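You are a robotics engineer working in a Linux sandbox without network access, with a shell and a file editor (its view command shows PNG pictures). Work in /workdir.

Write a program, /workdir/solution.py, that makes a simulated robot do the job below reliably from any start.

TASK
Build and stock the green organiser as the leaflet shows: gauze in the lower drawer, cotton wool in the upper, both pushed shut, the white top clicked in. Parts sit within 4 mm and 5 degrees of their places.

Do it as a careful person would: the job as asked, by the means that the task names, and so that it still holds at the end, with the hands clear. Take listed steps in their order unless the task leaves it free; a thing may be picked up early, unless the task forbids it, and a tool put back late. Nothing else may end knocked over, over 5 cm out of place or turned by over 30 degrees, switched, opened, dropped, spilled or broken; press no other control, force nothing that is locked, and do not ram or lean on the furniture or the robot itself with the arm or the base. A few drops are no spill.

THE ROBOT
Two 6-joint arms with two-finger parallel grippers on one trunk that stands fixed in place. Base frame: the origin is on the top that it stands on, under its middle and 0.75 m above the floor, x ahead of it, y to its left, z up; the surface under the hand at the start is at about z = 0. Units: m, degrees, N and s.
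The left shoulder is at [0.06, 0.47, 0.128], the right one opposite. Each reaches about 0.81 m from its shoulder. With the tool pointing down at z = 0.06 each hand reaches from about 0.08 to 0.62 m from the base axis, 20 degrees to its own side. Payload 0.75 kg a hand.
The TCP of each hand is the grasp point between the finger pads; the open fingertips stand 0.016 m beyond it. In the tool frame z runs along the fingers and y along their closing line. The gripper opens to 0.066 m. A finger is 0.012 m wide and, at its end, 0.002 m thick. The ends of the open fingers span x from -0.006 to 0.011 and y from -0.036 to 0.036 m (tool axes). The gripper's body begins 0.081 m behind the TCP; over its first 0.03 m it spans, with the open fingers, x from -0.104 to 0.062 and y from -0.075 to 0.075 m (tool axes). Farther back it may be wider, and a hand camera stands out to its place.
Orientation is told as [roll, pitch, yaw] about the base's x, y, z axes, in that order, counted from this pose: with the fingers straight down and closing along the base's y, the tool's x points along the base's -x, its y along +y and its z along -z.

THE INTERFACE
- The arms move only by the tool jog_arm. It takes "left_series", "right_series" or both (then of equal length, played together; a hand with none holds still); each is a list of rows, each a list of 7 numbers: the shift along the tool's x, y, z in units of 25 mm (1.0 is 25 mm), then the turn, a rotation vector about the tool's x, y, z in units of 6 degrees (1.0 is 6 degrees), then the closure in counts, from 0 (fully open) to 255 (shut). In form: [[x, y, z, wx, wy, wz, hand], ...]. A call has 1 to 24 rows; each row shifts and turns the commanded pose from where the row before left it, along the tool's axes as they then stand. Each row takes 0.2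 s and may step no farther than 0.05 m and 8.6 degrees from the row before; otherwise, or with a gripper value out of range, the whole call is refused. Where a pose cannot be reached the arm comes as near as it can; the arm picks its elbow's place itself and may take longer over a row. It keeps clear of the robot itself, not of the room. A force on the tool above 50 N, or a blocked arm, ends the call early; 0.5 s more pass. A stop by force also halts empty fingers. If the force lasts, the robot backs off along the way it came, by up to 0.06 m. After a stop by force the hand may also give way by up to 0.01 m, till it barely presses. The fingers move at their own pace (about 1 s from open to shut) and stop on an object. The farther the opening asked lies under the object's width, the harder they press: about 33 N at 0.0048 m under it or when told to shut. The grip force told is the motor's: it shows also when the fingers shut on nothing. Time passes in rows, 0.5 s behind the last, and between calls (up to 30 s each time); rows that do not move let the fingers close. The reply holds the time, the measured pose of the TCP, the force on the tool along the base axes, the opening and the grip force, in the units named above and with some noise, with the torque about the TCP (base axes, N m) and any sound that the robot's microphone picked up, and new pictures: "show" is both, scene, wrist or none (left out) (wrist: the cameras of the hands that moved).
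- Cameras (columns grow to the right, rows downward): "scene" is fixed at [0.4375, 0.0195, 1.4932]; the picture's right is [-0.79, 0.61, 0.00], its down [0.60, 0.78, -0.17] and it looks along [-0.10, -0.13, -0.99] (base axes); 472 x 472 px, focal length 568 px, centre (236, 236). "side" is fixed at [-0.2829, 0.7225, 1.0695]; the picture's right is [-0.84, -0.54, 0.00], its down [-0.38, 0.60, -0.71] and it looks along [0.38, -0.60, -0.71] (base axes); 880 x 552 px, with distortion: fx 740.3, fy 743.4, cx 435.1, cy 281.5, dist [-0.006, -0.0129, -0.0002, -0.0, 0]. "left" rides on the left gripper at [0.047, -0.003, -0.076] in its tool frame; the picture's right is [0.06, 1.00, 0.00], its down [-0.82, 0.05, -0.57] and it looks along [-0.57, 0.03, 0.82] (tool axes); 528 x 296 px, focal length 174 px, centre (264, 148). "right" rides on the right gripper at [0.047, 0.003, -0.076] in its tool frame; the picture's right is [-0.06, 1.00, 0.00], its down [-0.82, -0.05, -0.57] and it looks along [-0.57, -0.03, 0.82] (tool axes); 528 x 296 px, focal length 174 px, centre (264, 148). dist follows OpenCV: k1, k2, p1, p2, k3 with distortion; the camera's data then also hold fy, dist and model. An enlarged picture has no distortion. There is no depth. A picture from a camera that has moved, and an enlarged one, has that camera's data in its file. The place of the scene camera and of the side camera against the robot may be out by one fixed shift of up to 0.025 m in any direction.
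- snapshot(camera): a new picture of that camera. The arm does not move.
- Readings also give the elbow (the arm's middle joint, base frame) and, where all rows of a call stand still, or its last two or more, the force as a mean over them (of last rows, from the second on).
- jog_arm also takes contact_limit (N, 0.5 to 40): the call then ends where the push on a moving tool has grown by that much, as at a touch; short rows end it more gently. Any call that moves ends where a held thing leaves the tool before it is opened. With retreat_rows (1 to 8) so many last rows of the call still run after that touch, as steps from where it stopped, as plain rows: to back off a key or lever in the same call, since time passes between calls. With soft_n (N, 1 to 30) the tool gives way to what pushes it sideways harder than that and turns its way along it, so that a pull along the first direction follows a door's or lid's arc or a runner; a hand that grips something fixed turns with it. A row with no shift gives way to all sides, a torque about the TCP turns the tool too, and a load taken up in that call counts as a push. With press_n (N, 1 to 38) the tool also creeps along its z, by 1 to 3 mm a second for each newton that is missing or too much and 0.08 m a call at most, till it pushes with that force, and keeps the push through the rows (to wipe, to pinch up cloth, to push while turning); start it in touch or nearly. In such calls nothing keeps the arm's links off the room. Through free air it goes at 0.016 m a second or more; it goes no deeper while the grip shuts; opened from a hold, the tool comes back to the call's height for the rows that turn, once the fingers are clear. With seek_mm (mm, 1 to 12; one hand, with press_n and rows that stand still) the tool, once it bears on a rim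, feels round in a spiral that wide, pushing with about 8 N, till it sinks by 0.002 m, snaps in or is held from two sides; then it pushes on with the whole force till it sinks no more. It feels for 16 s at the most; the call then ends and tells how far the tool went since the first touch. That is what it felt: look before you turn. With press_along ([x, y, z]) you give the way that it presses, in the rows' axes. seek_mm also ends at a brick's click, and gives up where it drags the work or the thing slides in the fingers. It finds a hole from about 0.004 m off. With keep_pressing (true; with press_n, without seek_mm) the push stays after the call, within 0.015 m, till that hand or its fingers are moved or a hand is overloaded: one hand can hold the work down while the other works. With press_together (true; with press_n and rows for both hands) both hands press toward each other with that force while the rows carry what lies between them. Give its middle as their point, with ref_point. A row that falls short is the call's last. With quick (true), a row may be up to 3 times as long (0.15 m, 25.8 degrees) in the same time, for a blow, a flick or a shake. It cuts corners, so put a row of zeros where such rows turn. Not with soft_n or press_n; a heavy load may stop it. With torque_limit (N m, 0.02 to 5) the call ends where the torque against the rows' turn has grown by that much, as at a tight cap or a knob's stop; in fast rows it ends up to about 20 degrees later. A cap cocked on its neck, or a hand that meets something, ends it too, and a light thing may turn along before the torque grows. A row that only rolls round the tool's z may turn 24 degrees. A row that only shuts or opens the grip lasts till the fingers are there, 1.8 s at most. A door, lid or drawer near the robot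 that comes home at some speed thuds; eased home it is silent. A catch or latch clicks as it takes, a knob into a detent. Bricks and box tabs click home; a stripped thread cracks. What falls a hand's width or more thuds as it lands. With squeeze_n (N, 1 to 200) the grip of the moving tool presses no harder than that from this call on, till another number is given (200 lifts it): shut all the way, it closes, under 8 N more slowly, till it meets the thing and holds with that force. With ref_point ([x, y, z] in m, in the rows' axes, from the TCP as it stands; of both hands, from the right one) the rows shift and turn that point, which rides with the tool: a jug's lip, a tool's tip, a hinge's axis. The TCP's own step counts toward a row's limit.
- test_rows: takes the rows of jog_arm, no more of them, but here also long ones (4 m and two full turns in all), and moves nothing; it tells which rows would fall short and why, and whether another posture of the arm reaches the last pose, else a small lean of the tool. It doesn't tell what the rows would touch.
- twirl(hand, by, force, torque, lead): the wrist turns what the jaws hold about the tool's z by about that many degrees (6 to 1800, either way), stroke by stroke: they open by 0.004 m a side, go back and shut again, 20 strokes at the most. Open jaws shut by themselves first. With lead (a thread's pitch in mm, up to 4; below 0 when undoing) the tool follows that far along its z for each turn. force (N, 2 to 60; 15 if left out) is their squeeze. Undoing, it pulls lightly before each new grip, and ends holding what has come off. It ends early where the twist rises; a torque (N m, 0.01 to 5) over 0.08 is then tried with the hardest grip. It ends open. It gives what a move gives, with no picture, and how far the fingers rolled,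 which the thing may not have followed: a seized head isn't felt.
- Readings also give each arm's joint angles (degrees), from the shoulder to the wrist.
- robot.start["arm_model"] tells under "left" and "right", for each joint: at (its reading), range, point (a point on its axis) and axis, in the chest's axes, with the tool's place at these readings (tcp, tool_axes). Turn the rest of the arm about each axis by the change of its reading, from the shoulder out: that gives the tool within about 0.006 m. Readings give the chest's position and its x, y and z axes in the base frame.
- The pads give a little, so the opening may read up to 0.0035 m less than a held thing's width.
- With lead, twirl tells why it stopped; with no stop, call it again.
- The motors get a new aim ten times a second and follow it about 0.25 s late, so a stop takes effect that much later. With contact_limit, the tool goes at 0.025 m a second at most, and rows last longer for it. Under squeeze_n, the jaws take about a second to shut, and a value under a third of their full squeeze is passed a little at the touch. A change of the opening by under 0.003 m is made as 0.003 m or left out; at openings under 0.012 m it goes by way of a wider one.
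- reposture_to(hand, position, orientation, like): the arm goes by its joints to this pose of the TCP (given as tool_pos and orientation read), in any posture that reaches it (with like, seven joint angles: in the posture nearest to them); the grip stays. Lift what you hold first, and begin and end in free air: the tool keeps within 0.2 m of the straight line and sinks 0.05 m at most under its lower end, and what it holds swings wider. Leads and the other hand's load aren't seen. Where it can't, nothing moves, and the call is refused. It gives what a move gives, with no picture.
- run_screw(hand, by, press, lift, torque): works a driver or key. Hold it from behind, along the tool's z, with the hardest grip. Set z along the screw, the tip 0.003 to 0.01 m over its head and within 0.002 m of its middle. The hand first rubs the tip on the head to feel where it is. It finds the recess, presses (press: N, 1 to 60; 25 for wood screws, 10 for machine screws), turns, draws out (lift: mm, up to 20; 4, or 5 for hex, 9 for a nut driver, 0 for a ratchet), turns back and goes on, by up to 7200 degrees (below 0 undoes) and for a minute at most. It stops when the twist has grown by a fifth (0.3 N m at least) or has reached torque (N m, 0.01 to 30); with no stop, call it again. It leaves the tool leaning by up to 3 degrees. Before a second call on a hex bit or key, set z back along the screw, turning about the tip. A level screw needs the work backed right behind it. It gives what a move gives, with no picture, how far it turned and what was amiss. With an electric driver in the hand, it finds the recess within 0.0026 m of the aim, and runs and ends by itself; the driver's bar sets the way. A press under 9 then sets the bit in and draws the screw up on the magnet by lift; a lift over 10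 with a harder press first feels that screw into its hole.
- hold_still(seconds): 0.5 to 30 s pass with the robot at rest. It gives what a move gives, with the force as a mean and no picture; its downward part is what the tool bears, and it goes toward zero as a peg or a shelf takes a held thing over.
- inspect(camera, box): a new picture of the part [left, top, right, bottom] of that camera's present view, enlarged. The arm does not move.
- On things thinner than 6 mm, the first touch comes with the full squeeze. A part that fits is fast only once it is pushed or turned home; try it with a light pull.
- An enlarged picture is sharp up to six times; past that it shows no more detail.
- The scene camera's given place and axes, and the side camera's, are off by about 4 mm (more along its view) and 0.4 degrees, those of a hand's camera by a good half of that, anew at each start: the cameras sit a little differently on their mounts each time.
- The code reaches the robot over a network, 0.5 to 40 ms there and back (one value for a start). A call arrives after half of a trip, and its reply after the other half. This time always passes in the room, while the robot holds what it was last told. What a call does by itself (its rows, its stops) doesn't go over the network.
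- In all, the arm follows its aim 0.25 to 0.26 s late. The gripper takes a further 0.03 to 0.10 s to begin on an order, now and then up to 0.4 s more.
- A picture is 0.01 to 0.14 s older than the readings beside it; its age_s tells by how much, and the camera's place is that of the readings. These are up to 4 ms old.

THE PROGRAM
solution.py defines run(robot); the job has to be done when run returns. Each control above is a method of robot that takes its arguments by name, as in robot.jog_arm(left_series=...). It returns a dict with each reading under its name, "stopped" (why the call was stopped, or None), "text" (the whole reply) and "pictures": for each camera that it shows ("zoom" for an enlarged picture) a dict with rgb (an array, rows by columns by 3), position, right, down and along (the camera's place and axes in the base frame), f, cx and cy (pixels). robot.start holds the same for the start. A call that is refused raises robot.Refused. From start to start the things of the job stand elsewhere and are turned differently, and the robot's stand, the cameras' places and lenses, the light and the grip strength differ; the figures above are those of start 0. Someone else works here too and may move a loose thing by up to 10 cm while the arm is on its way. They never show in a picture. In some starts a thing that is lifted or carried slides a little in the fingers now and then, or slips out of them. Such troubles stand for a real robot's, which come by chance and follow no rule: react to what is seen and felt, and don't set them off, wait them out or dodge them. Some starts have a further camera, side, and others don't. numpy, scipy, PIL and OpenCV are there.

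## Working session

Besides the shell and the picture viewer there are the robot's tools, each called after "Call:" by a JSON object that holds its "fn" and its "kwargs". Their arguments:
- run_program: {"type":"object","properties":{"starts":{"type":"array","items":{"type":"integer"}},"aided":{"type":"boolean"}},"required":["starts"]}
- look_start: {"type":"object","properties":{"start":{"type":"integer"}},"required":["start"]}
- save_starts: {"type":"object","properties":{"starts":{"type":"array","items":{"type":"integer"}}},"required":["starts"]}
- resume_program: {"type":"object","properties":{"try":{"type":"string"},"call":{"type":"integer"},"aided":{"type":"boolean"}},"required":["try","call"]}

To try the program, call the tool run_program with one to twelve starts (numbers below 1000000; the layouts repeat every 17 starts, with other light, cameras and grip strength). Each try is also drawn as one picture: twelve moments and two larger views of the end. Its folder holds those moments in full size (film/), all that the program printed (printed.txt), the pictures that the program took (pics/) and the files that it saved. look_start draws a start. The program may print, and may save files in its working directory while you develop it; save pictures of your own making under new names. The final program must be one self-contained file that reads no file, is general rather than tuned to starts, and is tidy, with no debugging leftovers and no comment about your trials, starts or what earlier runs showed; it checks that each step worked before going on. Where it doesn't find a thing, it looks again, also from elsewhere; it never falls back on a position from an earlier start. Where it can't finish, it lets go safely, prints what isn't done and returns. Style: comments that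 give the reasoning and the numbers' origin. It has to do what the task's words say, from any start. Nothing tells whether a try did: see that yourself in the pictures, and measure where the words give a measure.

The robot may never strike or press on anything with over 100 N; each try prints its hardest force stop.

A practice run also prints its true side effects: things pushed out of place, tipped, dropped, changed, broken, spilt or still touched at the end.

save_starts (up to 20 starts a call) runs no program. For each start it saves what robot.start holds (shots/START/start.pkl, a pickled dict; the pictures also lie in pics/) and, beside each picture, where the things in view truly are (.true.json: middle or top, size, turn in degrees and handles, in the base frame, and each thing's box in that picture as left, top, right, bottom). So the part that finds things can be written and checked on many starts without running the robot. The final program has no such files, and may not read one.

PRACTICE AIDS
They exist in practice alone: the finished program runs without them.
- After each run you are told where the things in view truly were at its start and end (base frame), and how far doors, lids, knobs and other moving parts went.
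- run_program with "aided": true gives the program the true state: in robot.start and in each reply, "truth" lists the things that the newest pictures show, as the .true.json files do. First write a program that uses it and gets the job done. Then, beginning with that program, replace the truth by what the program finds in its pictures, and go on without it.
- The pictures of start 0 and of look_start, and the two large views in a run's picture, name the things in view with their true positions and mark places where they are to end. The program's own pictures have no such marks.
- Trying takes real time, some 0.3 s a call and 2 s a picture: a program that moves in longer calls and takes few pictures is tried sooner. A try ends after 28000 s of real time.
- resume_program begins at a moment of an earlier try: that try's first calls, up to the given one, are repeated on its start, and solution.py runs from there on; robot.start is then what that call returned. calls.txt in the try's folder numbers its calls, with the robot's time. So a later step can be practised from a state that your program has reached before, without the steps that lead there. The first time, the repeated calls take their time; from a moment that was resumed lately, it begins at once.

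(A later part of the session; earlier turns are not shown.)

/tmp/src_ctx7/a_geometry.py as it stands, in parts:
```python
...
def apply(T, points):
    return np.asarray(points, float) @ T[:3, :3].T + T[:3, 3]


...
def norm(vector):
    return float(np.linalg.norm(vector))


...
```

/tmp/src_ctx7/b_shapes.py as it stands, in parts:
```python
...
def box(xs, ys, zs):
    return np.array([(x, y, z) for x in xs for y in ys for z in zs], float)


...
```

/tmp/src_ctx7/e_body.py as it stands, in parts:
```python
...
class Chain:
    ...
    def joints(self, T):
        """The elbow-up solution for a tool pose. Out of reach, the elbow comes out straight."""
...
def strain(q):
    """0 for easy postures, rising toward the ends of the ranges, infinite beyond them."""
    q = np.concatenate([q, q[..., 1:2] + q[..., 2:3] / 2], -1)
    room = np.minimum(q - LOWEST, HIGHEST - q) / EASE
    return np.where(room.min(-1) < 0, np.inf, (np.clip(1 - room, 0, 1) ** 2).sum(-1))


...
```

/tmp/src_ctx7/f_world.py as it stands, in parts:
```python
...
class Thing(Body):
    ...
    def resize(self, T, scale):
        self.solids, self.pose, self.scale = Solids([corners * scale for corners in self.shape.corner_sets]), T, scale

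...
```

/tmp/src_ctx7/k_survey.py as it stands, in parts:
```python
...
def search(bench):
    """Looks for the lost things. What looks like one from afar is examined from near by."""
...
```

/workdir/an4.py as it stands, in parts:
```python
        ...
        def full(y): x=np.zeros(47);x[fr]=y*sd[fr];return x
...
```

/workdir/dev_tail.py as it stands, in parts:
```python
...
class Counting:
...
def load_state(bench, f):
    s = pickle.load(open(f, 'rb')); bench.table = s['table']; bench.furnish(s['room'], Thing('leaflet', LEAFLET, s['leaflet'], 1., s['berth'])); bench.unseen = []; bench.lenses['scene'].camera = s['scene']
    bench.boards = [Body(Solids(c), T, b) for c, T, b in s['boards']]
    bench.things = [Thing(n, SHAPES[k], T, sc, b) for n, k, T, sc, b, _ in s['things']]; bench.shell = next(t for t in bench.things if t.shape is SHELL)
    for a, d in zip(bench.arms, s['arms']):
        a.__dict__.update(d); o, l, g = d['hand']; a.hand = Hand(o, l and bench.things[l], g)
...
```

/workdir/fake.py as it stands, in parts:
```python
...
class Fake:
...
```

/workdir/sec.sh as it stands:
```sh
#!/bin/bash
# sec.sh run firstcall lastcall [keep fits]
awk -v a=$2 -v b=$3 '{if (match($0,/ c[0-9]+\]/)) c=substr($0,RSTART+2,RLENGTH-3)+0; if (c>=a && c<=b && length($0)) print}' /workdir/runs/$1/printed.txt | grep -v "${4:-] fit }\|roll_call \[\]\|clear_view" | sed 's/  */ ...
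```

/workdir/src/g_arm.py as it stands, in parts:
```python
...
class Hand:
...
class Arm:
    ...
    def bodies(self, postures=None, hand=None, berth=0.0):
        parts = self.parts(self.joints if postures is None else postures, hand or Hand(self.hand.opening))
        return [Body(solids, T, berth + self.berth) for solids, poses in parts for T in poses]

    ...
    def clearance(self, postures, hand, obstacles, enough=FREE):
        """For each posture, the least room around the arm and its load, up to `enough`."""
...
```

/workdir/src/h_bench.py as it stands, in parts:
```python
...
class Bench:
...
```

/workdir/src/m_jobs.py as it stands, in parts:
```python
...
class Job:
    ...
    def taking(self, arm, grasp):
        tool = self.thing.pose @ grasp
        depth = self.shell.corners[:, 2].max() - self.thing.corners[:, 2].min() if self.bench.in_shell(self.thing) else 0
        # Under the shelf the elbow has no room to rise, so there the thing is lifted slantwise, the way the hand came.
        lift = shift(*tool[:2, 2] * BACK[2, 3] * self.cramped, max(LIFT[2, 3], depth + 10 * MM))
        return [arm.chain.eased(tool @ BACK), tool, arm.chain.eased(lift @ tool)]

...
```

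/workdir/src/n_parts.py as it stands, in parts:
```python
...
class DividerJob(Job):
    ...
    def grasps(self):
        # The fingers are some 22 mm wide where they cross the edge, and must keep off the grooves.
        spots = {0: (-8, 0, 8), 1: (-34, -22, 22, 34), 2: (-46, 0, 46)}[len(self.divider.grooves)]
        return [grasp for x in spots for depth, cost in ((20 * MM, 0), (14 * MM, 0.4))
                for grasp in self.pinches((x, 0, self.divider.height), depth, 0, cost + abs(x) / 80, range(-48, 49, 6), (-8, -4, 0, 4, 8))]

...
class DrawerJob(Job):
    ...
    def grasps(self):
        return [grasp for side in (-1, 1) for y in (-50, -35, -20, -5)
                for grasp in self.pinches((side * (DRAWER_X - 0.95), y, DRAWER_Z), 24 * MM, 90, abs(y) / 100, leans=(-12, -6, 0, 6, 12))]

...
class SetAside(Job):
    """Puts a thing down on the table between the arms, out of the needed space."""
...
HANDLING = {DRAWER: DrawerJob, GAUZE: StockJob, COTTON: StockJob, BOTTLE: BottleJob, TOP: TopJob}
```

Call:
{"fn": "run_program", "kwargs": {"starts": [110,111,117,103,135,107], "aided": true}}

```text
start 110: the program ran to its end; ended at 1189 s after 836 calls; force stops 0; side effects: none; picture: runs/024_start110/film.png
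truly, at the start (base frame, m): green organiser shell middle [0.397, -0.074, 0.043], turned -90.0 degrees; tall long divider middle [0.324, -0.339, 0.034], turned -98.0 degrees; low long divider middle [0.268, -0.331, 0.024], turned -98.0 degrees; tall short divider middle [0.204, -0.389, 0.033], turned -98.0 degrees; low short divider middle [0.223, -0.253, 0.022], turned -98.0 degrees; low short divider middle [0.214, -0.321, 0.022], turned -98.0 degrees; surgical spirit bottle middle [0.373, -0.294, 0.057], turned 154.0 degrees; green drawer middle [0.263, 0.293, 0.02], turned 91.0 degrees; green drawer middle [0.153, 0.106, 0.018], turned -166.0 degrees; gauze pack middle [0.442, 0.167, 0.011], turned 92.0 degrees; folded cotton wool middle [0.514, 0.25, 0.013], turned -69.0 degrees; organiser top middle [0.413, -0.475, 0.007], turned -101.0 degrees; white plastic pouch middle [0.332, 0.429, -0.002]; clear tape middle [0.331, 0.362, 0.001]; makeup brush middle [0.574, -0.493, 0.398], turned 0.0 degrees; binder clip middle [0.279, -0.501, 0.39], turned -10.0 degrees
truly, at the end (base frame, m): green organiser shell middle [0.417, -0.082, 0.043], turned -96.0 degrees; tall long divider middle [0.431, -0.129, 0.028], turned 84.0 degrees; low long divider middle [0.388, -0.124, 0.017], turned 84.0 degrees; tall short divider middle [0.459, -0.132, 0.025], turned -6.0 degrees; low short divider middle [0.365, -0.097, 0.015], turned -7.0 degrees; low short divider middle [0.36, -0.147, 0.015], turned -6.0 degrees; surgical spirit bottle middle [0.454, -0.17, 0.05], turned 162.0 degrees; green drawer middle [0.417, -0.007, 0.06], turned -96.0 degrees; green drawer middle [0.417, -0.005, 0.014], turned -96.0 degrees; gauze pack middle [0.424, -0.007, 0.008], turned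 -95.0 degrees; folded cotton wool middle [0.424, -0.004, 0.055], turned -95.0 degrees; organiser top middle [0.425, -0.007, 0.094], turned -96.0 degrees; white plastic pouch middle [0.332, 0.429, -0.002]; clear tape middle [0.331, 0.362, 0.001]; drawer board middle [0.352, 0.202, -0.004], turned -95.0 degrees
truly, parts that move: upper organiser drawer slides from 0 (shut) to 123 (open) mm: 0 at the start, 0 to 0 on the way, 0 at the end; binder clip jaw turns from 0 (shut) to 40 (open) degrees: -0 at the start, -0 to -0 on the way, -0 at the end; lower organiser drawer slides from 0 (shut) to 123 (open) mm: 1.4 at the start, 1.4 to 1.4 on the way, 1.4 at the end

start 111: the program ran to its end; ended at 1090 s after 697 calls; force stops 0; side effects: none; picture: runs/024_start111/film.png
truly, at the start (base frame, m): green organiser shell middle [0.398, -0.109, 0.052], turned -99.0 degrees; tall long divider middle [0.325, -0.39, 0.043], turned -87.0 degrees; low long divider middle [0.269, -0.393, 0.031], turned -87.0 degrees; tall short divider middle [0.215, -0.466, 0.04], turned -87.0 degrees; low short divider middle [0.207, -0.324, 0.029], turned -87.0 degrees; low short divider middle [0.211, -0.395, 0.029], turned -87.0 degrees; surgical spirit bottle middle [0.589, 0.078, 0.058], turned 104.0 degrees; green drawer middle [0.346, 0.231, 0.029], turned -157.0 degrees; green drawer middle [0.153, -0.007, 0.02], turned 157.0 degrees; gauze pack middle [0.5, 0.16, 0.019], turned 76.0 degrees; folded cotton wool middle [0.546, 0.272, 0.021], turned -167.0 degrees; organiser top middle [0.417, -0.479, 0.017], turned -12.0 degrees; drawer board middle [0.391, 0.19, 0.004], turned -99.0 degrees; divider board middle [0.331, -0.39, 0.011], turned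 -87.0 degrees; binder clip middle [0.257, -0.506, 0.397], turned -15.0 degrees; binder clip jaw middle [0.255, -0.513, 0.405], turned to -0.0 degrees (shut 0.0, open 40.0)
truly, at the end (base frame, m): green organiser shell middle [0.402, -0.113, 0.052], turned -100.0 degrees; tall long divider middle [0.413, -0.162, 0.037], turned -100.0 degrees; low long divider middle [0.37, -0.155, 0.025], turned -100.0 degrees; tall short divider middle [0.442, -0.167, 0.034], turned -9.0 degrees; low short divider middle [0.347, -0.125, 0.024], turned -10.0 degrees; low short divider middle [0.339, -0.176, 0.024], turned -10.0 degrees; surgical spirit bottle middle [0.437, -0.208, 0.06], turned 6.0 degrees; green drawer middle [0.405, -0.034, 0.07], turned -99.0 degrees; green drawer middle [0.408, -0.033, 0.023], turned -100.0 degrees; gauze pack middle [0.412, -0.035, 0.016], turned 80.0 degrees; folded cotton wool middle [0.415, -0.034, 0.065], turned -100.0 degrees; organiser top middle [0.415, -0.036, 0.106], turned 80.0 degrees; binder clip middle [0.257, -0.506, 0.397], turned -15.0 degrees; binder clip jaw middle [0.255, -0.513, 0.405], turned to -0.0 degrees (shut 0.0, open 40.0); oil dropper bottle middle [0.379, -0.6, 0.43], turned -177.0 degrees; makeup brush middle [0.552, -0.524, 0.406], turned -5.0 degrees
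truly, parts that move: binder clip jaw turns from 0 (shut) to 40 (open) degrees: -0 at the start, -0 to -0 on the way, -0 at the end; upper organiser drawer slides from 0 (shut) to 129 (open) mm: 0 at the start, 0 to 0 on the way, 0 at the end; lower organiser drawer slides from 0 (shut) to 129 (open) mm: 1.5 at the start, 1.5 to 1.5 on the way, 1.5 at the end

start 117: the program ran to its end; ended at 713 s after 462 calls; force stops 0; side effects: none; picture: runs/024_start117/film.png
truly, at the start (base frame, m): green organiser shell middle [0.386, -0.1, 0.051], turned -85.0 degrees; tall long divider middle [0.396, -0.393, 0.041], turned -86.0 degrees; low long divider middle [0.334, -0.398, 0.029], turned -86.0 degrees; tall short divider middle [0.278, -0.477, 0.038], turned -86.0 degrees; low short divider middle [0.267, -0.325, 0.027], turned -86.0 degrees; low short divider middle [0.273, -0.4, 0.027], turned -86.0 degrees; surgical spirit bottle middle [0.219, -0.359, 0.057], turned 45.0 degrees; green drawer middle [0.167, 0.205, 0.026], turned 148.0 degrees; green drawer middle [0.177, 0.023, 0.023], turned 85.0 degrees; gauze pack middle [0.537, 0.068, 0.011], turned -38.0 degrees; folded cotton wool middle [0.387, 0.096, 0.018], turned 144.0 degrees; organiser top middle [0.508, -0.366, 0.013], turned 14.0 degrees; binder clip middle [0.322, -0.53, 0.394], turned -5.0 degrees; binder clip jaw middle [0.321, -0.537, 0.402], turned to -0.0 degrees (shut 0.0, open 40.0); white plastic pouch middle [0.293, 0.401, 0.001]; glue stick middle [0.308, -0.613, 0.432], turned -175.0 degrees
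truly, at the end (base frame, m): green organiser shell middle [0.383, -0.104, 0.051], turned -85.0 degrees; tall long divider middle [0.409, -0.152, 0.035], turned 95.0 degrees; low long divider middle [0.362, -0.156, 0.023], turned 95.0 degrees; tall short divider middle [0.44, -0.148, 0.032], turned 5.0 degrees; low short divider middle [0.331, -0.132, 0.021], turned 5.0 degrees; low short divider middle [0.335, -0.186, 0.021], turned -175.0 degrees; surgical spirit bottle middle [0.218, -0.359, 0.057], turned 45.0 degrees; green drawer middle [0.167, 0.205, 0.026], turned 148.0 degrees; green drawer middle [0.367, -0.022, 0.02], turned -85.0 degrees; gauze pack middle [0.537, 0.068, 0.011], turned -38.0 degrees; folded cotton wool middle [0.387, 0.096, 0.018], turned 144.0 degrees; organiser top middle [0.508, -0.366, 0.013], turned 14.0 degrees; clear tape middle [0.297, 0.334, 0.004]; drawer board middle [0.333, 0.177, 0.0], turned -85.0 degrees; white plastic pouch middle [0.293, 0.401, 0.001]
truly, parts that move: binder clip jaw turns from 0 (shut) to 40 (open) degrees: -0 at the start, -0 to -0 on the way, -0 at the end; upper organiser drawer slides from 0 (shut) to 130 (open) mm: 0 at the start, 0 to 0 on the way, 0 at the end; lower organiser drawer slides from 0 (shut) to 130 (open) mm: 1.5 at the start, 1.5 to 1.5 on the way, 1.5 at the end

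start 103: the program ran to its end; ended at 1151 s after 846 calls; force stops 0; side effects: none; picture: runs/024_start103/film.png
truly, at the start (base frame, m): green organiser shell middle [0.387, -0.067, 0.049], turned -89.0 degrees; tall long divider middle [0.326, -0.334, 0.04], turned -90.0 degrees; low long divider middle [0.271, -0.334, 0.029], turned -90.0 degrees; tall short divider middle [0.216, -0.402, 0.037], turned -90.0 degrees; low short divider middle [0.215, -0.264, 0.027], turned -90.0 degrees; low short divider middle [0.216, -0.333, 0.027], turned -90.0 degrees; surgical spirit bottle middle [0.277, -0.481, 0.055], turned 156.0 degrees; green drawer middle [0.268, 0.237, 0.027], turned -91.0 degrees; green drawer middle [0.2, 0.066, 0.025], turned 13.0 degrees; gauze pack middle [0.514, 0.144, 0.017], turned -59.0 degrees; folded cotton wool middle [0.446, 0.326, 0.017], turned 2.0 degrees; organiser top middle [0.434, -0.397, 0.015], turned -160.0 degrees; binder clip middle [0.277, -0.483, 0.396], turned -9.0 degrees; binder clip jaw middle [0.276, -0.49, 0.404], turned to -0.0 degrees (shut 0.0, open 40.0); divider board middle [0.331, -0.334, 0.009], turned -90.0 degrees; white plastic pouch middle [0.314, 0.447, 0.005]
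truly, at the end (base frame, m): green organiser shell middle [0.393, -0.069, 0.049], turned -88.0 degrees; tall long divider middle [0.414, -0.113, 0.035], turned -88.0 degrees; low long divider middle [0.371, -0.115, 0.024], turned -88.0 degrees; tall short divider middle [0.442, -0.112, 0.032], turned 2.0 degrees; low short divider middle [0.344, -0.091, 0.022], turned -178.0 degrees; low short divider middle [0.347, -0.14, 0.022], turned 2.0 degrees; surgical spirit bottle middle [0.445, -0.15, 0.057], turned -136.0 degrees; green drawer middle [0.383, 0.007, 0.067], turned -88.0 degrees; green drawer middle [0.383, 0.006, 0.021], turned -88.0 degrees; gauze pack middle [0.388, 0.006, 0.014], turned -89.0 degrees; folded cotton wool middle [0.395, 0.007, 0.062], turned -89.0 degrees; organiser top middle [0.391, 0.006, 0.101], turned -88.0 degrees; white plastic pouch middle [0.314, 0.447, 0.005]; binder clip middle [0.277, -0.483, 0.396], turned -9.0 degrees; binder clip jaw middle [0.276, -0.49, 0.404], turned to -0.0 degrees (shut 0.0, open 40.0); glue stick middle [0.258, -0.566, 0.437], turned -179.0 degrees
truly, parts that move: binder clip jaw turns from 0 (shut) to 40 (open) degrees: -0 at the start, -0 to -0 on the way, -0 at the end; upper organiser drawer slides from 0 (shut) to 121 (open) mm: -0 at the start, -0 to -0 on the way, -0 at the end; lower organiser drawer slides from 0 (shut) to 121 (open) mm: 1.4 at the start, 1.4 to 1.4 on the way, 1.4 at the end

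start 135: the program ran to its end; ended at 1360 s after 879 calls; force stops 0; side effects: none; picture: runs/024_start135/film.png
truly, at the start (base frame, m): green organiser shell middle [0.396, -0.084, 0.052], turned -94.0 degrees; tall long divider middle [0.333, -0.378, 0.041], turned -97.0 degrees; low long divider middle [0.271, -0.37, 0.029], turned -97.0 degrees; tall short divider middle [0.2, -0.438, 0.038], turned -97.0 degrees; low short divider middle [0.219, -0.284, 0.027], turned -97.0 degrees; low short divider middle [0.21, -0.36, 0.027], turned -97.0 degrees; surgical spirit bottle middle [0.098, -0.297, 0.057], turned 65.0 degrees; green drawer middle [0.24, 0.233, 0.025], turned 82.0 degrees; green drawer middle [0.208, 0.066, 0.024], turned -32.0 degrees; gauze pack middle [0.368, 0.106, 0.014], turned -70.0 degrees; folded cotton wool middle [0.514, 0.205, 0.017], turned 66.0 degrees; organiser top middle [0.44, -0.489, 0.013], turned 26.0 degrees; binder clip middle [0.25, -0.502, 0.392], turned -14.0 degrees; binder clip jaw middle [0.248, -0.509, 0.401], turned to -0.0 degrees (shut 0.0, open 40.0); white plastic pouch middle [0.365, 0.422, 0.001]; clear tape middle [0.359, 0.356, 0.004]
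truly, at the end (base frame, m): green organiser shell middle [0.414, -0.087, 0.052], turned -97.0 degrees; tall long divider middle [0.429, -0.14, 0.035], turned -97.0 degrees; low long divider middle [0.381, -0.134, 0.022], turned 83.0 degrees; tall short divider middle [0.461, -0.144, 0.032], turned -7.0 degrees; low short divider middle [0.356, -0.103, 0.02], turned -6.0 degrees; low short divider middle [0.348, -0.158, 0.02], turned -7.0 degrees; surgical spirit bottle middle [0.456, -0.186, 0.06], turned 158.0 degrees; green drawer middle [0.416, -0.001, 0.071], turned -97.0 degrees; green drawer middle [0.414, -0.002, 0.02], turned -98.0 degrees; gauze pack middle [0.421, -0.002, 0.012], turned 83.0 degrees; folded cotton wool middle [0.429, -0.002, 0.065], turned 84.0 degrees; organiser top middle [0.424, -0.003, 0.11], turned 83.0 degrees; white plastic pouch middle [0.365, 0.422, 0.001]; clear tape middle [0.359, 0.356, 0.004]; drawer board middle [0.387, 0.198, -0.001], turned -94.0 degrees; binder clip middle [0.25, -0.502, 0.392], turned -14.0 degrees
truly, parts that move: binder clip jaw turns from 0 (shut) to 40 (open) degrees: -0 at the start, -0 to -0 on the way, -0 at the end; upper organiser drawer slides from 0 (shut) to 125 (open) mm: -0 at the start, -0 to -0 on the way, -0 at the end; lower organiser drawer slides from 0 (shut) to 125 (open) mm: 1.4 at the start, 1.4 to 1.4 on the way, 1.4 at the end

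start 107: the program ran to its end; ended at 1217 s after 891 calls; force stops 0; side effects: none; picture: runs/024_start107/film.png
truly, at the start (base frame, m): green organiser shell middle [0.432, -0.032, 0.043], turned -77.0 degrees; tall long divider middle [0.389, -0.321, 0.034], turned -77.0 degrees; low long divider middle [0.335, -0.334, 0.023], turned -77.0 degrees; tall short divider middle [0.295, -0.414, 0.031], turned -77.0 degrees; low short divider middle [0.263, -0.277, 0.021], turned -77.0 degrees; low short divider middle [0.279, -0.345, 0.021], turned -77.0 degrees; surgical spirit bottle middle [0.56, 0.076, 0.049], turned 80.0 degrees; green drawer middle [0.256, 0.239, 0.021], turned 49.0 degrees; green drawer middle [0.206, -0.031, 0.012], turned 30.0 degrees; gauze pack middle [0.456, 0.198, 0.011], turned 75.0 degrees; folded cotton wool middle [0.473, 0.374, 0.013], turned -156.0 degrees; organiser top middle [0.539, -0.392, 0.008], turned 16.0 degrees; binder clip middle [0.353, -0.449, 0.389], turned -4.0 degrees; drawer board middle [0.39, 0.26, -0.004], turned -81.0 degrees; binder clip jaw middle [0.352, -0.456, 0.398], turned to -0.0 degrees (shut 0.0, open 40.0); divider board middle [0.394, -0.32, 0.002], turned -77.0 degrees
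truly, at the end (base frame, m): green organiser shell middle [0.431, -0.033, 0.043], turned -79.0 degrees; tall long divider middle [0.458, -0.075, 0.028], turned 101.0 degrees; low long divider middle [0.416, -0.083, 0.017], turned 101.0 degrees; tall short divider middle [0.487, -0.07, 0.025], turned 11.0 degrees; low short divider middle [0.386, -0.063, 0.015], turned 12.0 degrees; low short divider middle [0.395, -0.113, 0.015], turned 12.0 degrees; surgical spirit bottle middle [0.494, -0.107, 0.051], turned 93.0 degrees; green drawer middle [0.409, 0.04, 0.061], turned -79.0 degrees; green drawer middle [0.409, 0.041, 0.015], turned -79.0 degrees; gauze pack middle [0.416, 0.042, 0.008], turned 101.0 degrees; folded cotton wool middle [0.416, 0.044, 0.056], turned 101.0 degrees; organiser top middle [0.416, 0.043, 0.096], turned 101.0 degrees; drawer board middle [0.39, 0.26, -0.004], turned -81.0 degrees; clear tape middle [0.309, 0.415, 0.001]; binder clip middle [0.353, -0.449, 0.389], turned -4.0 degrees; binder clip jaw middle [0.352, -0.456, 0.398], turned to -0.0 degrees (shut 0.0, open 40.0)
truly, parts that move: binder clip jaw turns from 0 (shut) to 40 (open) degrees: -0 at the start, -0 to -0 on the way, -0 at the end; upper organiser drawer slides from 0 (shut) to 128 (open) mm: 0 at the start, 0 to 0 on the way, 0 at the end; lower organiser drawer slides from 0 (shut) to 128 (open) mm: 1.5 at the start, 1.5 to 1.5 on the way, 1.5 at the end
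```

```bash
cd /workdir && cat > ev.sh <<'E'
#!/bin/bash
# events of runs (ALL=1: with DONE lines)
for r in "$@"; do echo "== $r"; grep . /workdir/runs/$r/printed.txt | grep -v '^ ' | grep -v '] fit \|adjust\|] measure\|__init__\|] hover\|roll_call \[\]\|clear_view\|] take\|] plan [A-Za-z]*Job\|] unpack\|examine .* True\|reach_for' | grep -v "${ALL:-do DONE [A-Za-z]*Job}" | sed 's/  */ /g; s/\[ /[/g; s/array//g; s/do DONE [A-Za-z]*Job//; s/ \[(.*//; s/ at \[.* z \[.*//' | uniq | cut -c1-${W:-130}; done
E
./ev.sh 024_start{110,111,117,103,135,107}; ls runs/024_start110 | grep -v pkl
```

```text
== 024_start110
[152s c49] get_bearings shell err [-5. 3.66 -2.03 -0.37 -0.08 0.11] 1.016/1.017 room [3.07 4.35 -0.23]
gauze: the gauze is not where it was
[816s c468] examine gauze False at [44.48 17.22 0.74] err 1.4s
upper drawer: the shell has moved
[1345s c828] SOUND heard: snap
The organiser is built and stocked.
[1355s c836] end
== 024_start111
[156s c50] get_bearings shell err [-1.32 5.58 2.44 0.25 -0.34 0.86] 1.047/1.054 room [2.27 2.98 -0.64]
[997s c555] plan SetAside bottle left cost [0.95]
[1020s c573] do DONE SetAside bottle 26.3s
[1189s c688] SOUND heard: snap
The organiser is built and stocked.
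[1202s c697] end
== 024_start117
[154s c49] get_bearings shell err [-0.59 5.89 1.83 -0.06 -0.01 0.33] 1.117/1.121 room [3.23 2.43 -0.4 ]
gauze: no arm can get there
gauze: the gauze could not be put in its place
gauze: no arm can get there
gauze: the gauze could not be put in its place
gauze: no arm can get there
gauze: the gauze could not be put in its place
gauze: no arm can get there
gauze: the gauze could not be put in its place
Stopped, the gauze could not be put in its place. Not done: gauze, upper drawer, cotton wool, bottle, top.
[821s c462] end
== 024_start103
[157s c54] get_bearings shell err [3.75 -0.77 -2.16 -0.37 0.03 -0.37] 1.017/1.017 room [-4.5 -2.87 -0.85]
top: the top does not go in
[1327s c836] SOUND heard: snap
The organiser is built and stocked.
[1342s c846] end
== 024_start135
[179s c54] get_bearings shell err [3.52 0.41 1.06 0.15 -0.11 -0.81] 1.142/1.142 room [-2.27 -3.06 -0.32]
low long divider: the fingers did not shut on the low long divider alone
[700s c353] plan SetAside gauze left cost [5.21]
[736s c371] do DONE SetAside gauze 43.1s
lower drawer: the shell has moved
[1466s c871] SOUND heard: snap
The organiser is built and stocked.
[1478s c879] end
== 024_start107
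[164s c50] get_bearings shell err [4.76 -1.66 2.8 0.03 -0.45 -0.57] 1.034/1.038 room [-2.99 -3.88 -0.08]
[1061s c685] plan SetAside bottle left cost [0.51]
[1089s c704] do DONE SetAside bottle 30.9s
[1345s c881] SOUND heard: snap
The organiser is built and stocked.
[1359s c891] end
calls.txt
film
film.png
pics
printed.txt
replies.txt
solution.py
```

```bash
cd /workdir && ls runs/024_start117/film | tail -4; ls runs/024_start117/s*.pkl | tail -3; cat an35.py; cat > final.py <<'E'
"""final.py run ... : true end state (aided runs) from the last truth in printed.txt / stdin text"""
E
python3 - <<'E'
import cv2,glob
f=sorted(glob.glob('/workdir/runs/024_start117/film/*'))[-2:]
ims=[cv2.imread(x) for x in f];print([i.shape for i in ims])
E
```

```text
08_353s.png
09_485s.png
10_600s.png
11_713s.png
runs/024_start117/s454.pkl
runs/024_start117/s456.pkl
runs/024_start117/s458.pkl
import sys;sys.path.insert(0,'/workdir')
from fake import *
S.say=lambda *a:None
for a in sys.argv[1:]:
    r,k=a.split(',');n=int(r.split('start')[1]);S.START=n%17;b=S.Bench(S.Counting(Fake(n%17)));S.load_state(b,f'/workdir/runs/{r}/s{k}.pkl')
    top=next(t for t in b.things if t.shape is S.TOP);j=S.SetAside(S.TopJob(b,top),[]);print((S.numbers(S.inverse(b.workplace)@top.pose)*S.U6))
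    arm=b.arms[1];G=j.grasps();T=np.array([j.taking(arm,g) for c,g in G]);q=arm.chain.joints(T);ok=np.flatnonzero(np.isfinite(arm.strain(q)).all(1)&(q[:,1,0]>10*S.DEG))
    ob=b.bodies();h=S.Hand(j.opening)
    C=np.array([arm.clearance(q[ok].reshape(-1,6),h,[o],.03).reshape(-1,3) for o in ob])*1e3;C[ob.index(top),:,2]=30
    key=C.min((0,2))
    for i in np.argsort(-key)[:10]:
        print('  at',(G[ok[i]][1][:3,3]*1e3).round(),'z',T[ok[i],1,:3,2],'q',(q[ok[i],1]/S.DEG).round(),round(G[ok[i]][0],1),{getattr(o,'name',m):C[m,i].round().tolist() for m,o in enumerate(ob) if C[m,i].min()<8})
[(400, 640, 3), (400, 640, 3)]
```

```bash
cd /workdir && W=175 ./sec.sh 024_start110 500 600 | awk '/plan DrawerJob upper/{p=1} p' | head -22
```

```text
[880s c508] plan DrawerJob upper drawer left cost [0.92] at [-41.6 -50.79 31.61] z [0. 0. -1.] x [-0. -1. 0.] end [-74.35 -60.7 46. ]
[892s c519] take ('width', 0.0017, 33.0) 12.2s
[916s c527] __init__ [30.22 -338.72 156.55] 11.1s
[917s c529] measure [-74.99 -162.73 117.18 0.1 0.08 0.26] ERR [0.02 1.31 -0.17] yaw -0.7 shell [0.401, -0.071, 0.043] -94.0
[923s c534] measure [-75.99 -162.04 70.98 0.17 0.4 0.36] ERR [-0.88 1.98 -1.11] yaw 0.4 shell [0.401, -0.071, 0.043] -94.0
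[929s c540] measure [-74.79 -153.32 51.5 0.24 -0.16 -0.75] ERR [-0.34 1.77 0.1 ] yaw 0.2 shell [0.401, -0.071, 0.043] -94.0
[941s c550] measure [-72.13 -147.6 45.09 -0.21 -0.46 -0.36] ERR [-3.03 2.8 -1.37] yaw -0.4 tilt 1 z [0.038, 0.079] shell [0.408, -0.073, 0.043] -95.0
[950s c555] measure [-74.73 -146.99 42.85 -0.37 0.3 0.31] ERR [-0.36 3.9 -0.63] yaw 0.3 tilt 1 z [0.036, 0.077] shell [0.418, -0.076, 0.043] -95.0
[956s c560] measure [-75.34 -172.96 46.93 -0.74 -0.5 1.5 ] ERR [-0.33 2.82 -1.44] yaw 0.5 tilt 1 z [0.039, 0.082] shell [0.418, -0.076, 0.043] -95.0
[961s c565] measure [-73.87 -152.5 51.17 -0.11 -0.06 -0.03] ERR [0. 2.2 -0.2] yaw -0.0 shell [0.418, -0.076, 0.043] -95.0
[968s c571] measure [-75.02 -136.89 47.62 -0.39 -0.02 0.56] ERR [0.4 1.22 0.22] yaw 0.6 shell [0.418, -0.077, 0.043] -95.0
[978s c578] measure [-73.13 -70.75 47.89 0.19 -0. 0.06] ERR [-0.04 0.16 0.43] yaw 0.1 shell [0.42, -0.079, 0.043] -96.0
upper drawer: the shell has moved
[1000s c589] __init__ [-236.56 -88.41 205.38]
[1006s c593] measure [-73.78 -71.12 48.03 0.42 -0.03 0.05] ERR [-0.72 -0.3 0.55] yaw 0.0 shell [0.42, -0.079, 0.043] -96.0
[1007s c594] reach_for right cost [0.4] z [0.68 -0.12 -0.72] width 0.0 27.1s
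[1017s c600] measure [-74.35 -5.12 45.84 -0.18 -0. 0.09] ERR [-0.04 -2.3 -1.61] yaw 1.1 shell [0.42, -0.079, 0.043] -96.0
```

```bash
cd /workdir && cat > an36.py <<'E'
import re,glob,sys,numpy as np
for r in sorted(sum((glob.glob(f'runs/{p}_*') for p in sys.argv[1:]),[])):
    cur=None
    for l in open(r+'/printed.txt'):
        m=re.search(r'plan DrawerJob (\w+)',l)
        if m: cur=m.group(1);rows=[]
        if cur and '] measure' in l:
            v=[np.array(x.replace(',',' ').split(),float) for x in re.findall(r'\[([-\d., ]+)\]',l.split('measure')[1])]
            sill=2.2 if cur=='lower' else 46
            e=v[2] if len(v)>2 else np.zeros(3)
            rows.append((v[0][0]+74.35,v[0][1]+150.7,v[0][2]-sill,v[0][3],e,v[-1] if len(v)>2 else np.zeros(3)))
        if cur and ('reach_for' in l):
            k=next(i for i,x in enumerate(rows) if x[1]>-0.5 and i>1)
            print(r[5:],cur,' | '.join(f'{x[0]:.1f} {x[1]:.0f} {x[2]+x[3]*1.3:.1f}' for x in rows[k-1:-1][:4]),'ERR',rows[k-1][4],'moved',round(np.linalg.norm(rows[-1][5]-rows[0][5])*1e3));cur=None
E
python3 an36.py 023 024
```

```text
023_start102 lower -1.5 -12 25.9 | 0.4 0 3.2 | 0.2 -3 4.5 | 1.0 15 0.9 ERR [-1.45  0.77  0.14] moved 1
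023_start102 upper -2.1 -14 24.8 | 0.3 5 2.1 | 0.9 -11 3.6 | 0.9 -3 5.5 ERR [-1.85 -0.25 -0.7 ] moved 1
023_start104 lower 0.6 -3 4.6 | 1.9 14 1.1 | -0.5 52 2.1 ERR [ 0.07 -2.91 -0.96] moved 1
023_start104 upper -1.1 -2 4.0 | -0.4 13 0.4 | -1.5 91 0.7 ERR [-1.42 -1.68 -0.18] moved 0
023_start109 lower -0.6 -2 4.0 | 3.4 3 -0.6 | 2.8 3 -2.2 | 6.1 -23 0.6 ERR [-3.81  3.7  -3.06] moved 31
023_start109 upper -1.8 -3 2.9 | -0.3 13 0.8 | 0.8 90 1.3 ERR [-0.51  1.46 -1.27] moved 4
023_start118 lower -0.9 -1 3.9 | -0.7 16 -0.5 | 0.9 50 1.3 ERR [-1.11  1.17 -2.05] moved 0
023_start118 upper -0.4 -2 4.6 | 0.2 14 1.3 | 0.3 90 1.2 ERR [-0.42  0.41 -1.77] moved 0
024_start103 lower -0.3 -1 4.4 | -0.7 12 1.5 | 0.8 52 1.7 ERR [-0.41 -0.08 -0.9 ] moved 3
024_start103 upper -0.3 -2 5.6 | -0.9 14 0.8 | 0.8 92 0.6 ERR [-0.31 -0.11 -1.07] moved 3
024_start107 lower -1.0 -1 5.3 | -0.2 15 0.6 | -0.8 51 1.6 ERR [ 0.83  0.46 -1.3 ] moved 0
024_start107 upper -1.5 -12 25.3 | -1.1 -0 4.6 | -1.4 -3 4.3 | -0.9 13 0.6 ERR [-0.18  2.44 -1.36] moved 1
024_start110 lower -0.6 -2 3.7 | -0.4 12 1.7 | 1.0 51 2.1 ERR [-2.08  1.03 -1.14] moved 4
024_start110 upper -0.4 -3 5.8 | 2.2 3 -1.2 | -0.4 4 -3.6 | -1.0 -22 -0.0 ERR [-0.34  1.77  0.1 ] moved 21
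024_start111 lower -0.3 -6 5.0 | 2.7 11 6.1 | 0.5 14 0.4 | 0.1 51 2.6 ERR [-0.58  1.01 -1.62] moved 5
024_start111 upper -0.5 -2 5.8 | -0.8 14 0.8 | 0.7 90 1.6 ERR [-3.23  3.29 -1.26] moved 2
024_start117 lower 0.6 -2 4.7 | 0.3 14 0.1 | -0.5 50 1.5 ERR [ 0.51  1.08 -1.74] moved 0
024_start135 lower -0.7 -1 2.9 | 5.9 2 2.2 | 3.9 4 1.4 | 9.3 -22 5.3 ERR [-1.18  2.78 -2.39] moved 20
024_start135 upper -0.6 -4 5.1 | -1.7 14 1.4 | 0.0 88 1.2 ERR [-2.65  2.84 -1.33] moved 0
```

```bash
cd /workdir && cat > an37.py <<'E'
"""an37.py run,state : plan view of a saved state"""
import sys;sys.path.insert(0,'/workdir')
from fake import *
import cv2
def load(a):
    r,k=a.split(',');n=int(r.split('start')[1]);S.START=n%17;b=S.Bench(S.Counting(Fake(n%17)));S.load_state(b,f'/workdir/runs/{r}/s{k}.pkl');return b
def plan_view(b,extra=(),box=(-.05,.75,-.6,.55),px=800):
    im=np.full((int((box[1]-box[0])*px),int((box[3]-box[2])*px),3),255,'u1')
    P=lambda p:np.c_[(box[3]-p[:,1])*px,(box[1]-p[:,0])*px].round().astype(np.int32)
    for bodies,c in((b.fixtures[1:],(150,150,150)),(b.boards,(0,140,220)),(b.things,(0,130,0)),(extra,(0,0,255))):
        for o in bodies:
            for cs in o.solids.corner_sets: cv2.polylines(im,[cv2.convexHull(P(S.apply(o.pose,cs)))],True,c,1)
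    return im
if __name__=='__main__':
    b=load(sys.argv[1]);cv2.imwrite('/workdir/v/a.png',plan_view(b))
E
python3 an37.py 024_start117,454; python3 - <<'E'
import cv2,numpy as np,glob
a=cv2.imread('/workdir/v/a.png');b=cv2.imread(glob.glob('/workdir/shots/15/pics/*scene.png')[0])
b=cv2.resize(b[100:330,130:360],(640,640),interpolation=cv2.INTER_CUBIC)
cv2.imwrite('/workdir/v/a.png',np.hstack([a[:640,60:700],b]))
E
```

```text
(no output)
```

View /workdir/v/a.png

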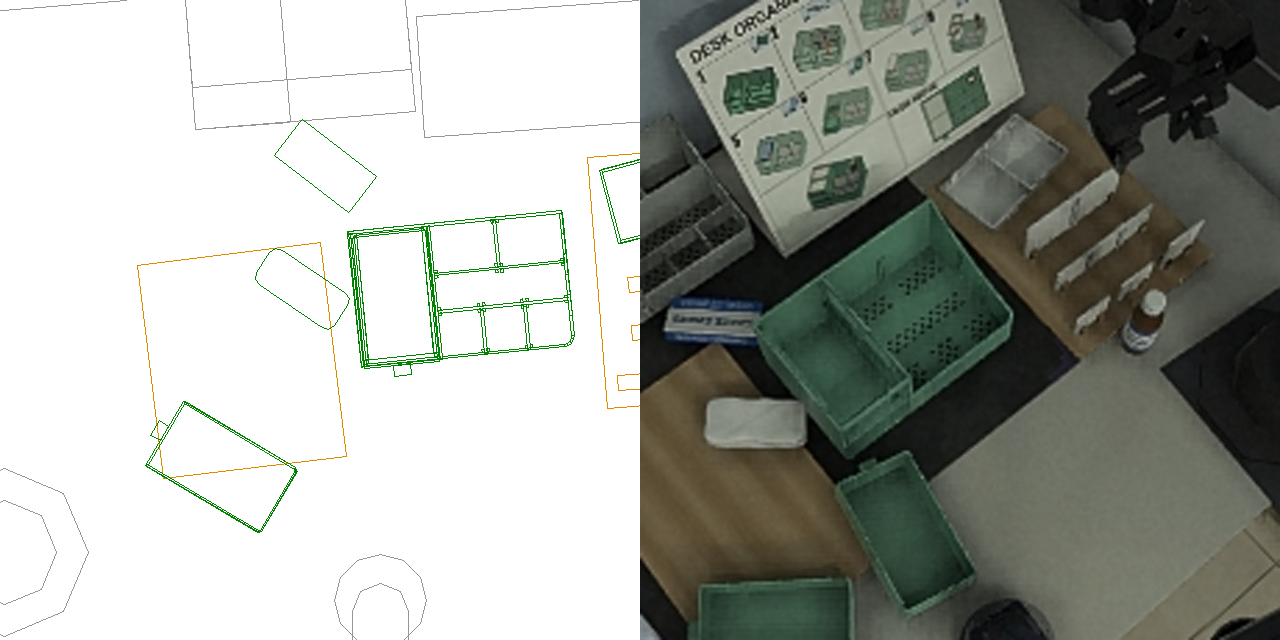

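```bash
cd /workdir && sed -n 64,102p src/e_body.py; cat > an38.py <<'E'
"""an38.py run,state name: best grasps by clearance"""
from an37 import *
S.say=lambda *a:None
b=load(sys.argv[1]);t=next(t for t in b.things if t.name.startswith(sys.argv[2]));j=S.SetAside(S.HANDLING[t.shape](b,t),[])
for arm in b.arms:
    G=j.grasps();T=np.array([j.taking(arm,g) for c,g in G]);q=arm.chain.joints(T);ok=np.flatnonzero(np.isfinite(arm.strain(q)).all(1))
    if not len(ok): continue
    ob=b.bodies();h=S.Hand(j.opening)
    C=np.array([arm.clearance(q[ok].reshape(-1,6),h,[o],.03).reshape(-1,3) for o in ob])*1e3;C[ob.index(t),:,2]=30
    key=C.min((0,2))
    for i in np.argsort(-key)[:5]:
        print(arm.name,'at',(G[ok[i]][1][:3,3]*1e3).round(),'z',T[ok[i],1,:3,2],'x',T[ok[i],1,:3,0],round(G[ok[i]][0],1),{getattr(o,'name',m):C[m,i].round().tolist() for m,o in enumerate(ob) if C[m,i].min()<8})
E
python3 an38.py 024_start117,454 gauze
```

```text
# The links as solids (mm, in the frames that Chain.frames gives), measured from enlarged pictures.
# The bulge at the elbow was measured by touch; it takes more room than pictures show.
UPPER_ARM = solids_mm(box((-20, 20), (-52, 52), (-20, 60)), box((-10, 10), (-20, 20), (60, 300)), box((28, 72), (-48, 48), (280, 320)),
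                      np.vstack([ring(r, side * y, 12) for r, y in ((39, 43), (29, 65), (9, 76)) for side in (-1, 1)])[:, [0, 2, 1]] + (28, 0, 300))
FOREARM = solids_mm(box((-18, 18), (-55, 55), (-15, 50)), box((-12, 12), (-22, 22), (50, 200)),
                    np.vstack([ring(47, 200, 8), ring(47, 255, 8)]), np.vstack([ring(35, 255, 8), ring(35, 320, 8)]))
OUTRIGGER = solids_mm(box((-118, -62), (-27, 27), (-145, -95)), box((-62, -42), (-27, 27), (-140, -118)))
PALM = solids_mm(box((-38, 20), (-76, 76), (-108, -78)), box((20, 62), (-14, 14), (-104, -72)),
                 box((-42, 20), (-25, 25), (-135, -108)), box((-30, 30), (-25, 25), (-215, -135)))
PEDESTAL = solids_mm(np.vstack([ring(105, -140, 8), ring(105, -50, 8)]), np.vstack([ring(65, -50, 8), ring(65, 25, 8)]))
MAST = solids_mm(np.vstack([ring(58, -10, 12), ring(58, 60, 12), ring(45, 125, 12) - (8, 0, 0)]),
                 np.vstack([ring(35, 125, 8) - (14, 0, 0), ring(35, 580, 8) - (170, 0, 0)]))
TIP = 16 * MM            # the fingertips stand this far beyond the TCP


@lru_cache(maxsize=None)
def fingers(opening_mm):
    blade = np.vstack([box((-6, 6), (0, 2.4), (TIP / MM,)), box((-22, 22), (0, 24), (-40,))])
    root = np.array([(x, y, z) for x, z in ((22, -40), (33, -56), (33, -62), (25, -85), (-38, -85), (-22, -40)) for y in (0, 24)])
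    return solids_mm(*[(part + (0, opening_mm / 2, 0)) * (1, side, 1) for part in (blade, root) for side in (-1, 1)])


# Postures that are used, in degrees: a little inside the joints' ranges, and away from where a small step of
# the tool takes a large one of the joints. That is the straight elbow, the straight wrist and the wrist
# above the shoulder, which is told by a seventh number: the shoulder's angle plus half the elbow's.
LOWEST, HIGHEST = np.array([[-170, -95, 32, -168, 14, -168, 14], [170, 67, 165, 168, 123, 168, 180]]) * DEG
EASE = np.array([20, 12, 35, 40, 30, 25, 10]) * DEG


def strain(q):
    """0 for easy postures, rising toward the ends of the ranges, infinite beyond them."""
    q = np.concatenate([q, q[..., 1:2] + q[..., 2:3] / 2], -1)
    room = np.minimum(q - LOWEST, HIGHEST - q) / EASE
    return np.where(room.min(-1) < 0, np.inf, (np.clip(1 - room, 0, 1) ** 2).sum(-1))


def sweep(a, b):
    """About how far the parts of the arm travel between two postures (m)."""
    return np.linalg.norm((np.asarray(a) - b) * (0.55, 0.55, 0.4, 0.22, 0.22, 0.12), axis=-1)
right at [-3. 10. 21.] z [ 0.16  0.69 -0.71] x [-0.66 -0.46 -0.59] 3.6 {0: [20.0, -5.0, 22.0], 6: [16.0, 6.0, 13.0], 'shell': [-2.0, -4.0, 1.0], 'gauze': [9.0, 4.0, 30.0]}
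right at [-3. 42. 23.] z [ 0.05  0.6  -0.8 ] x [-0.68 -0.57 -0.46] 4.8 {0: [24.0, -4.0, 23.0], 'shell': [-7.0, -6.0, -7.0], 'lower drawer': [17.0, 7.0, 23.0], 'gauze': [9.0, 3.0, 30.0]}
right at [ -2. -10.  19.] z [ 0.28  0.75 -0.59] x [-0.62 -0.33 -0.71] 4.9 {0: [16.0, -5.0, 21.0], 6: [10.0, 2.0, 4.0], 'shell': [-8.0, -2.0, 4.0], 'gauze': [9.0, 3.0, 30.0]}
right at [-1. 10. 21.] z [ 0.22  0.64 -0.74] x [-0.61 -0.49 -0.62] 1.4 {0: [25.0, -1.0, 25.0], 'shell': [-5.0, -8.0, -1.0], 'gauze': [7.0, 4.0, 30.0]}
right at [-3. 21. 21.] z [ 0.16  0.69 -0.71] x [-0.66 -0.46 -0.59] 4.1 {0: [20.0, -5.0, 21.0], 'shell': [-7.0, -10.0, -1.0], 'lower drawer': [14.0, 6.0, 15.0], 'gauze': [9.0, 4.0, 30.0]}
```

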